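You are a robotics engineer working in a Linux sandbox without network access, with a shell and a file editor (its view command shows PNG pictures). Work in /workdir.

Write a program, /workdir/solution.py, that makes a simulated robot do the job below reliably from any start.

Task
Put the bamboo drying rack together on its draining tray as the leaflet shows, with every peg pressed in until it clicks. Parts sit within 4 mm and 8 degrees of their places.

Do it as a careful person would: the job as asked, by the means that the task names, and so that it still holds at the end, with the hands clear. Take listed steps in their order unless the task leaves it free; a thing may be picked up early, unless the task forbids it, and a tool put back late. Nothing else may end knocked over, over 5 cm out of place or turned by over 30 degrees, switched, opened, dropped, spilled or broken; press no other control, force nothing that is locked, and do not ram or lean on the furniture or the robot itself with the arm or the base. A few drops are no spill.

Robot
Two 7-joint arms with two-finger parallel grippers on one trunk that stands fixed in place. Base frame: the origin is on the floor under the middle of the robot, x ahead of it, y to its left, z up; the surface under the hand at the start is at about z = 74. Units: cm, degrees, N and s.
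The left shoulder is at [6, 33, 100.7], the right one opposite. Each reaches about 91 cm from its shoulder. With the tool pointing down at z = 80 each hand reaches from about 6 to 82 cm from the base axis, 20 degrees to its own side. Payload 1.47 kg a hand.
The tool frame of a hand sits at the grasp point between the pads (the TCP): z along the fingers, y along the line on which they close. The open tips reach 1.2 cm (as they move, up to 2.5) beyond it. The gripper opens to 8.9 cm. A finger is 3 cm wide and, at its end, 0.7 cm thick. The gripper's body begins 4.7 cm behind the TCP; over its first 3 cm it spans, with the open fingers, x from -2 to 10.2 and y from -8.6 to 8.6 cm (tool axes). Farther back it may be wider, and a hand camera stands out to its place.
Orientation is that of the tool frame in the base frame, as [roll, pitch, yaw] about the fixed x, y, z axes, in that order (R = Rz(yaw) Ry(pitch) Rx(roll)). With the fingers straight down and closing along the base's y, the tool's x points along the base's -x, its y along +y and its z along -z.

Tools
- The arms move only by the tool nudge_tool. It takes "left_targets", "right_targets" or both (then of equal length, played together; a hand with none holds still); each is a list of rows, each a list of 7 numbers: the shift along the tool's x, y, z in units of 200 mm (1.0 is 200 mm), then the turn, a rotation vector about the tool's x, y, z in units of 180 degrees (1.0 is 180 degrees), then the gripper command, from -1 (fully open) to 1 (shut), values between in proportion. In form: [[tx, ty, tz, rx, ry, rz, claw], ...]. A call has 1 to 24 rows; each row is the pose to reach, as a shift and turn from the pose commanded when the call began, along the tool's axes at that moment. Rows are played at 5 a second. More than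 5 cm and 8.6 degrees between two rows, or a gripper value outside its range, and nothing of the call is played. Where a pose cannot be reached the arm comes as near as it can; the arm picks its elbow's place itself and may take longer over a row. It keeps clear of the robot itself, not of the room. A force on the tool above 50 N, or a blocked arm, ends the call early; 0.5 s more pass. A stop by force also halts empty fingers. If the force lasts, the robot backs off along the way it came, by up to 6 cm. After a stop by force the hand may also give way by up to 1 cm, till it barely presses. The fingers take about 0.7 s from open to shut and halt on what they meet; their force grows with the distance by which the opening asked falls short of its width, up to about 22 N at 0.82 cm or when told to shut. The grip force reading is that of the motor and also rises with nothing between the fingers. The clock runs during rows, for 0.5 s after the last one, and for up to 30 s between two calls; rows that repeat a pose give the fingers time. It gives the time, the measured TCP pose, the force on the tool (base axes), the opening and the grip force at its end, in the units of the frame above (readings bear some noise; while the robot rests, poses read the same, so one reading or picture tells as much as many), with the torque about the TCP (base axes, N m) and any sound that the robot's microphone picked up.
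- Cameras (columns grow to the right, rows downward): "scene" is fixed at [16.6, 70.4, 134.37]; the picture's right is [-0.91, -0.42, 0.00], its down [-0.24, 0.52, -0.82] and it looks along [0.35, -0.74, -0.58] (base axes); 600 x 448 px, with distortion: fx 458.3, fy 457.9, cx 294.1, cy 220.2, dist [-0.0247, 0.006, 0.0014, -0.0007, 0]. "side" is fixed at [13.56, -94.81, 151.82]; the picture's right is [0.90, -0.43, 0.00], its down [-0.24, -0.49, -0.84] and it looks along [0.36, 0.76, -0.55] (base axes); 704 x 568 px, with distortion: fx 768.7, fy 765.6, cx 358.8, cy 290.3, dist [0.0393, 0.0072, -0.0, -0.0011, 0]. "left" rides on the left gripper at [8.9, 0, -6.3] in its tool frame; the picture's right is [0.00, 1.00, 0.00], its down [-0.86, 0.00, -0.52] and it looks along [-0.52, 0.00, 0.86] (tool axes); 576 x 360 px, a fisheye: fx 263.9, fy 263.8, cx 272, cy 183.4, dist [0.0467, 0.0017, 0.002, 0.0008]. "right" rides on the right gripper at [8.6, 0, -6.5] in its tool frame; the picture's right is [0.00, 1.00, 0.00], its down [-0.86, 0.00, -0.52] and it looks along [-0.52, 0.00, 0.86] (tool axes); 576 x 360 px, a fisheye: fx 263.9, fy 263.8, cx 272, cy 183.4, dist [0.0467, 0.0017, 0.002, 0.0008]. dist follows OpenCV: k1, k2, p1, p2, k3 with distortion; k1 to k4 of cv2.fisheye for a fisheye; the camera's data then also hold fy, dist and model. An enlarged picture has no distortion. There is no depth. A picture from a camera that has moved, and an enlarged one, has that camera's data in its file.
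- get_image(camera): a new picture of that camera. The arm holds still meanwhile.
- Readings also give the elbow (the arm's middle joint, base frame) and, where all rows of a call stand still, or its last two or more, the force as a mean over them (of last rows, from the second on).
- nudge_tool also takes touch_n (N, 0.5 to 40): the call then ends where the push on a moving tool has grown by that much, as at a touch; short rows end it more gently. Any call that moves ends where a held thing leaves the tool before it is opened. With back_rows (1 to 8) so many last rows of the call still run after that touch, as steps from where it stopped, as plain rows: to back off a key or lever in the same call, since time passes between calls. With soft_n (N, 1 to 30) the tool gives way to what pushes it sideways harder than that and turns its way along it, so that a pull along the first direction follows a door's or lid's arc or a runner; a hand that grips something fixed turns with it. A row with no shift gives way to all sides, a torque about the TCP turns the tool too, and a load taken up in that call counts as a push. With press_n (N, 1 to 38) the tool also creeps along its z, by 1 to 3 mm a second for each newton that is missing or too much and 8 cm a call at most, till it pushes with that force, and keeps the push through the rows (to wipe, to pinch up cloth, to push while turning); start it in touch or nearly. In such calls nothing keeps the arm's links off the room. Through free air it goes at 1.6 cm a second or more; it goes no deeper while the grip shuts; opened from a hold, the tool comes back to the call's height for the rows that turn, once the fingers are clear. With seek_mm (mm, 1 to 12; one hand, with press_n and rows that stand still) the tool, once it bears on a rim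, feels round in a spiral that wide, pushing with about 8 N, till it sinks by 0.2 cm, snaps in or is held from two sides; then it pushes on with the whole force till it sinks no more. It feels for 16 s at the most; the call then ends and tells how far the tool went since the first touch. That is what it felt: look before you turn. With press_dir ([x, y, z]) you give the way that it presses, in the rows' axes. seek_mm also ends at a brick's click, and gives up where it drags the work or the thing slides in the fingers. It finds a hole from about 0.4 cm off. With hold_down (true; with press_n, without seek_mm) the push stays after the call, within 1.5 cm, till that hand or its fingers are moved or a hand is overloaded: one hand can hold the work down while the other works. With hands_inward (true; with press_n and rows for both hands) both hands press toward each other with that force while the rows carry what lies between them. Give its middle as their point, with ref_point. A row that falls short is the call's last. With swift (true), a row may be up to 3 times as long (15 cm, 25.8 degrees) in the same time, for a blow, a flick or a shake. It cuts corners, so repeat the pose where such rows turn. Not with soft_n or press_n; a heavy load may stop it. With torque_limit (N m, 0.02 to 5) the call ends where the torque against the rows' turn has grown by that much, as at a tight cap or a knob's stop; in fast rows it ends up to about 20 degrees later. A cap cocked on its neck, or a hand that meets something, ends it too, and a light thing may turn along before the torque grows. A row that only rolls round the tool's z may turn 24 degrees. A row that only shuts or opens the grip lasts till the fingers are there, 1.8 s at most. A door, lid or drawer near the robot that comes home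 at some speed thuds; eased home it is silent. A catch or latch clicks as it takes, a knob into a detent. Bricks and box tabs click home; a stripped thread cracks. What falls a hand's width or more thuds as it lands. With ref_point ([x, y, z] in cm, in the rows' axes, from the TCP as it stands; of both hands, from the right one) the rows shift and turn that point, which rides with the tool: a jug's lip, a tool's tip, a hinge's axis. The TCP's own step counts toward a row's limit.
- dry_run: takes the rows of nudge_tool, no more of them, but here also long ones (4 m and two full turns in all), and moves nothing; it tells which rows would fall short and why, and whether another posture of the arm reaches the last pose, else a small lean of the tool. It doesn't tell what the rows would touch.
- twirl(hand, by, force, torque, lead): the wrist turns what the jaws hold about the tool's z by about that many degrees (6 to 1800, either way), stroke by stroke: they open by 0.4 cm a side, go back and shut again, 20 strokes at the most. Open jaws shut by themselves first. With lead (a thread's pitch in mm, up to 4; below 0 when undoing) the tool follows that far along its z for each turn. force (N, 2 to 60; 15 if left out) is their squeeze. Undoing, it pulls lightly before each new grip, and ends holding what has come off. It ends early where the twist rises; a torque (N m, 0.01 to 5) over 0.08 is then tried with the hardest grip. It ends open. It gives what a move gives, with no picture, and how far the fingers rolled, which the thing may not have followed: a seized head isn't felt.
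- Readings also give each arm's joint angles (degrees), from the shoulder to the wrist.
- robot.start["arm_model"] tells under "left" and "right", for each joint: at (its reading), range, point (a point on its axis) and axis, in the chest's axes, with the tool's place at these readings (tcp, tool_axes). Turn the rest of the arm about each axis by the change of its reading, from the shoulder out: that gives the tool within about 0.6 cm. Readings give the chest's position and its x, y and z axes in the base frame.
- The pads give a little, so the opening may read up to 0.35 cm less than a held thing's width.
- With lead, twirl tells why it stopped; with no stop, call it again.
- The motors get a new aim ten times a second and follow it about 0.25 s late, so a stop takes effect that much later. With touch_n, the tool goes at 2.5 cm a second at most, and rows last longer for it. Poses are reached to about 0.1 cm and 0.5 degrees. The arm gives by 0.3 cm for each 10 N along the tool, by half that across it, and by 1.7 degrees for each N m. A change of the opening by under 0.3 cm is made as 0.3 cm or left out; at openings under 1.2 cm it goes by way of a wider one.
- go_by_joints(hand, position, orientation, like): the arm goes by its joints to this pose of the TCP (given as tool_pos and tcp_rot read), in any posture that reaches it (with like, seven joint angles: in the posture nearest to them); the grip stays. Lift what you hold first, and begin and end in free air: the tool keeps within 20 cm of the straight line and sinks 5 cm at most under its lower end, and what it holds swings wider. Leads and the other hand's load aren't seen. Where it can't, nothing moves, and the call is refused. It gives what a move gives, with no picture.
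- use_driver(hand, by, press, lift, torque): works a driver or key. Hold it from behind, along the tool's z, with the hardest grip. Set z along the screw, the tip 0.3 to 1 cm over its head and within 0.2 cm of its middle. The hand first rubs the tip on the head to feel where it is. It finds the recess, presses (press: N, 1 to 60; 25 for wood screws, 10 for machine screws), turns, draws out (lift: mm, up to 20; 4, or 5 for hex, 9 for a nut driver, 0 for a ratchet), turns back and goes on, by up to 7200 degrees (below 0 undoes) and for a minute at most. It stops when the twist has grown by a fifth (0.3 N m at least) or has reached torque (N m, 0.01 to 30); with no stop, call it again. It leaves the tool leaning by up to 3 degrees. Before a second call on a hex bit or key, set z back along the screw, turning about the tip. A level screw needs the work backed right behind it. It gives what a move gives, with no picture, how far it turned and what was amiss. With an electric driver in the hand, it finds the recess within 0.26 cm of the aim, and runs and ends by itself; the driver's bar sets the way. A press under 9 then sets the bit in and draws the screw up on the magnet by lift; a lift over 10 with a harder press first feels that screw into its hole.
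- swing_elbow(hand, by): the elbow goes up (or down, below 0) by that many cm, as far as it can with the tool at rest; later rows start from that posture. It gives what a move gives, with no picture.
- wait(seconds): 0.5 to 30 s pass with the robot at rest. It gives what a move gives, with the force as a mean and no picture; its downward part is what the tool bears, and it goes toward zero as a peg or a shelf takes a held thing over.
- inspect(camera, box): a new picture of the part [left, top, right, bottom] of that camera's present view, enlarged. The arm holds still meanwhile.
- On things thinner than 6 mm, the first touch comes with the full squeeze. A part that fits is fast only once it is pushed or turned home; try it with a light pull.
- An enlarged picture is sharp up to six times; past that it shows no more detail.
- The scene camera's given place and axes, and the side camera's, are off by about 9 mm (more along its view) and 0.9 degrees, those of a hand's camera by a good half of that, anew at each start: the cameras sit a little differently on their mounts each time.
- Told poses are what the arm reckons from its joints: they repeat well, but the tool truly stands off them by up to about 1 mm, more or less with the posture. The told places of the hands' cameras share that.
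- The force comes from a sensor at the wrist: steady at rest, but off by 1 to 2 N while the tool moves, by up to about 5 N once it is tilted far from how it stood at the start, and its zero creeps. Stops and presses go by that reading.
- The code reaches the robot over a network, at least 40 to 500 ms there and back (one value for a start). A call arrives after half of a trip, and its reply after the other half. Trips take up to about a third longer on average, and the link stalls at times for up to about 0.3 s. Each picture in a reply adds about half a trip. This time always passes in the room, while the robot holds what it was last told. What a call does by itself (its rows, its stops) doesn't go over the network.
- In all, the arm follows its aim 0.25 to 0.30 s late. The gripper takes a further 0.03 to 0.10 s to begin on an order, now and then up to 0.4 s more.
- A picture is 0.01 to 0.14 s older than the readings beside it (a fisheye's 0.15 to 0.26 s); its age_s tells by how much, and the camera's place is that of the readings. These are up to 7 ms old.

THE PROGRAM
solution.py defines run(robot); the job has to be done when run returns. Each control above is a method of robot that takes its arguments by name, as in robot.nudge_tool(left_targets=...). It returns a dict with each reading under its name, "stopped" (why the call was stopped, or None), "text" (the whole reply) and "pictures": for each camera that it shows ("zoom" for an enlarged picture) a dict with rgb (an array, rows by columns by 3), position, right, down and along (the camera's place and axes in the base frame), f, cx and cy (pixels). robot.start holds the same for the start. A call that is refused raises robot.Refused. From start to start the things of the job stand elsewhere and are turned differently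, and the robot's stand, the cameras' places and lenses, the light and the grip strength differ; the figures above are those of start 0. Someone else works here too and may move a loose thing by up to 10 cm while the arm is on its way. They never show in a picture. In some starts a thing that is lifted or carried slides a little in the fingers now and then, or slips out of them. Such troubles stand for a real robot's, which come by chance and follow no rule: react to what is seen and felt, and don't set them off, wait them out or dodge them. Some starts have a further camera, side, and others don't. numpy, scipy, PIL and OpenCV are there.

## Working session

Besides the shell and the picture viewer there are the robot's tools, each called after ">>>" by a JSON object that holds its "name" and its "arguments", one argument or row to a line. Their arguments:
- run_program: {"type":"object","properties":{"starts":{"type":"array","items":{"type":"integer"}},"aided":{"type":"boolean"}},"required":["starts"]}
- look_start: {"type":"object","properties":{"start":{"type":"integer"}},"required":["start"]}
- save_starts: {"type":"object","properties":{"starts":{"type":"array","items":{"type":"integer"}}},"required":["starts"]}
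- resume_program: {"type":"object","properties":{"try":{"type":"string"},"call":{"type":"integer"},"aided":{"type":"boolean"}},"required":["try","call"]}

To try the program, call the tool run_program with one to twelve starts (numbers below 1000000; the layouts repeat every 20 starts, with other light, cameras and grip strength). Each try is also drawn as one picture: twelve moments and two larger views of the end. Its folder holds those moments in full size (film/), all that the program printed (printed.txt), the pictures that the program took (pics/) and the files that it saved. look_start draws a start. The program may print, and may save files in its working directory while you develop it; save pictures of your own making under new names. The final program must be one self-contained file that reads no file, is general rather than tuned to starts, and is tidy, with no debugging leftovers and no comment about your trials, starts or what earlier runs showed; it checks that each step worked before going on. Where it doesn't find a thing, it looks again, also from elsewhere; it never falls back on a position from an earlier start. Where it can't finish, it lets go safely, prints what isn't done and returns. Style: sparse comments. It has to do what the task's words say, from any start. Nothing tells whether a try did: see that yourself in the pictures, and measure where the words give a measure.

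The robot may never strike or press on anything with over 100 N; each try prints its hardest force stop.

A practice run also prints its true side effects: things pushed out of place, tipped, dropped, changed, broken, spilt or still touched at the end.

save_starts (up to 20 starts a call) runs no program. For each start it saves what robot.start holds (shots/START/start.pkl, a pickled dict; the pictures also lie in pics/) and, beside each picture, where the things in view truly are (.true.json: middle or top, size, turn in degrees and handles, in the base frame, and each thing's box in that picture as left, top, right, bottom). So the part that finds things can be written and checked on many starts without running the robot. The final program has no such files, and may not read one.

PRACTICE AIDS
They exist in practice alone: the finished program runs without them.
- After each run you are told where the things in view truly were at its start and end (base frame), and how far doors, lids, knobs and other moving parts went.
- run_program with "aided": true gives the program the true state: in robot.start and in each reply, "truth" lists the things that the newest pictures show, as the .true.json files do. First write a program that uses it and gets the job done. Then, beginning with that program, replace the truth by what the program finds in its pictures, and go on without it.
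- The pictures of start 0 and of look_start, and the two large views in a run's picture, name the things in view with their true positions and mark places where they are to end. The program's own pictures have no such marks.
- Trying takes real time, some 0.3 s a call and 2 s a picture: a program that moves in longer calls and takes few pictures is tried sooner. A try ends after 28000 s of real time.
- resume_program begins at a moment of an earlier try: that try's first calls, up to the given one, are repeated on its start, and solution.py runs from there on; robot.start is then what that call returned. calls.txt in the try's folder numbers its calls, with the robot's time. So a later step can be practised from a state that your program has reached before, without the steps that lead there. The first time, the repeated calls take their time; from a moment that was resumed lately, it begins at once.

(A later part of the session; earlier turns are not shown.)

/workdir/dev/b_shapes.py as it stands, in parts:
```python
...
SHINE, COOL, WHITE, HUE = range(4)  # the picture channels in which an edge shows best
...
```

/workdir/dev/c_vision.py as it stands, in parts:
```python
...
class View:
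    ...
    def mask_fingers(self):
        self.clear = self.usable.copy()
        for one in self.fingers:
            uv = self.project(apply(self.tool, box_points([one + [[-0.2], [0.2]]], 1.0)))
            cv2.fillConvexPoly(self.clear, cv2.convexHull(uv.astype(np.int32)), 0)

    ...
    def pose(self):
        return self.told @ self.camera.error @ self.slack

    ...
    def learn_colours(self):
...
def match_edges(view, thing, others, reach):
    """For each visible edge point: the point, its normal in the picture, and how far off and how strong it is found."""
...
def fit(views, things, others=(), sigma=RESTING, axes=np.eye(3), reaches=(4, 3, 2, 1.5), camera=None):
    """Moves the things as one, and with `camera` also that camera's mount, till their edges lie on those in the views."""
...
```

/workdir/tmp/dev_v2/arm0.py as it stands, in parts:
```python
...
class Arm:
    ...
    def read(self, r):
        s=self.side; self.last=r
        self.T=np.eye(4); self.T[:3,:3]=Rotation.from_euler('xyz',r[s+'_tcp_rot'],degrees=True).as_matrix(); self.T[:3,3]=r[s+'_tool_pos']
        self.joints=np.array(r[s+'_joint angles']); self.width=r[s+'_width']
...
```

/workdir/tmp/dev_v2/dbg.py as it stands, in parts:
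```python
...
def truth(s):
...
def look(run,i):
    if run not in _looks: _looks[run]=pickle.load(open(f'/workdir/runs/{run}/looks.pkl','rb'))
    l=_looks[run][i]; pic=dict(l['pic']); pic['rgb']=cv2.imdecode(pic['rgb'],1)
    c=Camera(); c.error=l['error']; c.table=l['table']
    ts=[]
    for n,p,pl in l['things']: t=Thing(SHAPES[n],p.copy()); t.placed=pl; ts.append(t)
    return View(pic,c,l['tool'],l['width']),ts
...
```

```bash
cd /workdir; cat > tmp/t21.py <<'EOF'
exec(open('/workdir/dev/dbg.py').read())
for s in (100,102,104,109,115):
    run=f'010_start{s}'
    V=[look(run,i)[0] for i in range(8)]
    L=pickle.load(open(f'/workdir/runs/{run}/looks.pkl','rb'))
    for v,l in zip(V,L):
        v.camera.error=[x for x in L[8:]+L[3:4]+L[7:8] if x['side']==l['side']][0]['error']; v.mask_fingers()
        v.camera.table=v.learn_colours() if v.camera.table is None else v.camera.table
        r,g,b=np.moveaxis(cv2.GaussianBlur(np.float32(v.lens['rgb']),(0,0),.7),2,0)
        v.channels[...,HUE]=2*((g+12)-np.exp(v.camera.table[1])*(b+12))
    tr=truth(s); V=V[4:]
    for t in tr[:7:2]:
        if t.shape.round: continue
        p0=t.pose.copy(); fit(V,[t],tr,reaches=(3,2,1.5))
        rows=[]
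        for v in V:
            P,N,o,w=match_edges(v,t,tr,2); rows.append(np.c_[match_edges.channel,o,w,P[:,2]>74.3])
        R=np.vstack(rows); out=''
        for c,top in ((SHINE,1),(HUE,1),(HUE,0)):
            r=R[(R[:,0]==c)&(R[:,3]==top)]; ok=(np.abs(r[:,1])<1.2)*np.minimum(2*r[:,2],1)
            out+=f' | ch{c} n{len(r)} s{ok.mean():.2f} off{np.median(r[ok>.5,1]):.2f}±{r[ok>.5,1].std():.2f} w{np.median(r[:,2]):.2f}'
        print(s,t.shape.name,(t.place-p0[:3,3]).round(2),out)
    if s in (102,104): cv2.imwrite(f'/workdir/tmp/y{s}.png',np.vstack([np.hstack([v.lens['rgb'][:,:,::-1],cv2.cvtColor(np.clip(v.channels[...,HUE]*1.5+70,0,255).astype(np.uint8),cv2.COLOR_GRAY2BGR)]) for v in (V[0],V[3])]))
cv2.imwrite('/workdir/tmp/a.png',np.vstack([cv2.imread(f'/workdir/tmp/y{s}.png') for s in (102,104)]))
EOF
export OMP_NUM_THREADS=1; python tmp/t21.py
```

```text
100 rail [-0.02 -0.19  0.03]  | ch0 n488 s0.91 off0.10±0.42 w1.00 | ch3 n335 s0.86 off0.19±0.58 w0.93 | ch3 n199 s0.96 off-0.30±0.37 w0.86
100 slat [-0.1  -0.08  0.03]  | ch0 n326 s1.00 off0.11±0.26 w1.00 | ch3 n203 s0.99 off0.10±0.56 w0.96 | ch3 n136 s0.92 off-0.23±0.26 w0.65
100 slat [-0.03 -0.12  0.03]  | ch0 n379 s1.00 off0.14±0.24 w1.00 | ch3 n225 s0.94 off0.17±0.63 w0.88 | ch3 n128 s0.91 off-0.06±0.62 w0.95
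100 shelf [-0.02 -0.02  0.04]  | ch0 n570 s1.00 off0.05±0.18 w1.00 | ch3 n275 s0.95 off0.31±0.59 w0.94 | ch3 n210 s0.87 off-0.18±0.52 w1.00
102 rail [-0.07 -0.35  0.04]  | ch0 n509 s0.73 off0.08±0.41 w1.00 | ch3 n353 s0.88 off0.23±0.53 w1.00 | ch3 n194 s0.97 off-0.24±0.37 w1.00
102 slat [-0.26 -0.26  0.03]  | ch0 n343 s1.00 off0.11±0.36 w1.00 | ch3 n211 s0.97 off-0.10±0.45 w1.00 | ch3 n129 s0.87 off-0.48±0.32 w0.80
102 slat [-0.22 -0.2   0.02]  | ch0 n386 s0.99 off0.11±0.34 w1.00 | ch3 n236 s0.97 off0.11±0.48 w1.00 | ch3 n130 s0.94 off-0.11±0.53 w1.00
102 shelf [-0.23 -0.06  0.07]  | ch0 n431 s1.00 off0.02±0.34 w1.00 | ch3 n211 s0.99 off-0.00±0.49 w1.00 | ch3 n148 s0.86 off-0.53±0.51 w1.00
104 rail [-0.09 -0.19  0.04]  | ch0 n559 s0.94 off0.19±0.43 w1.00 | ch3 n373 s0.93 off-0.01±0.52 w1.00 | ch3 n199 s0.97 off-0.45±0.34 w0.79
104 slat [-0.02 -0.19  0.01]  | ch0 n351 s0.99 off0.20±0.35 w1.00 | ch3 n204 s0.98 off0.06±0.52 w1.00 | ch3 n136 s0.93 off-0.48±0.37 w1.00
104 slat [-0.08 -0.18  0.01]  | ch0 n305 s0.96 off0.31±0.31 w1.00 | ch3 n199 s0.94 off0.10±0.55 w1.00 | ch3 n115 s0.95 off-0.05±0.62 w1.00
104 shelf [ 0.01 -0.21  0.02]  | ch0 n458 s1.00 off0.18±0.24 w1.00 | ch3 n235 s0.94 off0.09±0.54 w0.91 | ch3 n148 s0.58 off-0.59±0.45 w0.79
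109 rail [-0.08  0.22  0.04]  | ch0 n502 s0.92 off0.13±0.37 w1.00 | ch3 n343 s0.96 off0.10±0.50 w1.00 | ch3 n203 s0.93 off-0.48±0.52 w0.82
109 slat [-0.06  0.25  0.04]  | ch0 n330 s1.00 off0.16±0.29 w1.00 | ch3 n218 s0.99 off0.16±0.43 w1.00 | ch3 n88 s0.88 off-0.39±0.26 w0.72
109 slat [0.01 0.24 0.05]  | ch0 n346 s1.00 off0.25±0.25 w1.00 | ch3 n216 s1.00 off0.17±0.40 w1.00 | ch3 n115 s0.81 off0.14±0.60 w1.00
109 shelf [0.02 0.23 0.12]  | ch0 n549 s1.00 off0.28±0.21 w1.00 | ch3 n303 s0.96 off0.20±0.33 w1.00 | ch3 n152 s0.94 off-0.65±0.46 w1.00
115 rail [-0.05 -0.16 -0.  ]  | ch0 n387 s0.88 off0.15±0.46 w1.00 | ch3 n298 s0.85 off-0.03±0.54 w1.00 | ch3 n102 s0.98 off-0.31±0.27 w0.91
115 slat [-0.11  0.03 -0.01]  | ch0 n336 s1.00 off0.11±0.26 w1.00 | ch3 n206 s0.98 off0.06±0.43 w1.00 | ch3 n137 s0.91 off-0.29±0.35 w0.83
115 slat [-0.02  0.03 -0.01]  | ch0 n356 s1.00 off0.13±0.27 w1.00 | ch3 n211 s0.99 off-0.04±0.55 w1.00 | ch3 n122 s0.95 off0.37±0.57 w1.00
115 shelf [-0.02  0.02  0.  ]  | ch0 n502 s1.00 off0.11±0.25 w1.00 | ch3 n285 s0.97 off0.39±0.51 w1.00 | ch3 n150 s1.00 off-0.25±0.34 w1.00
```

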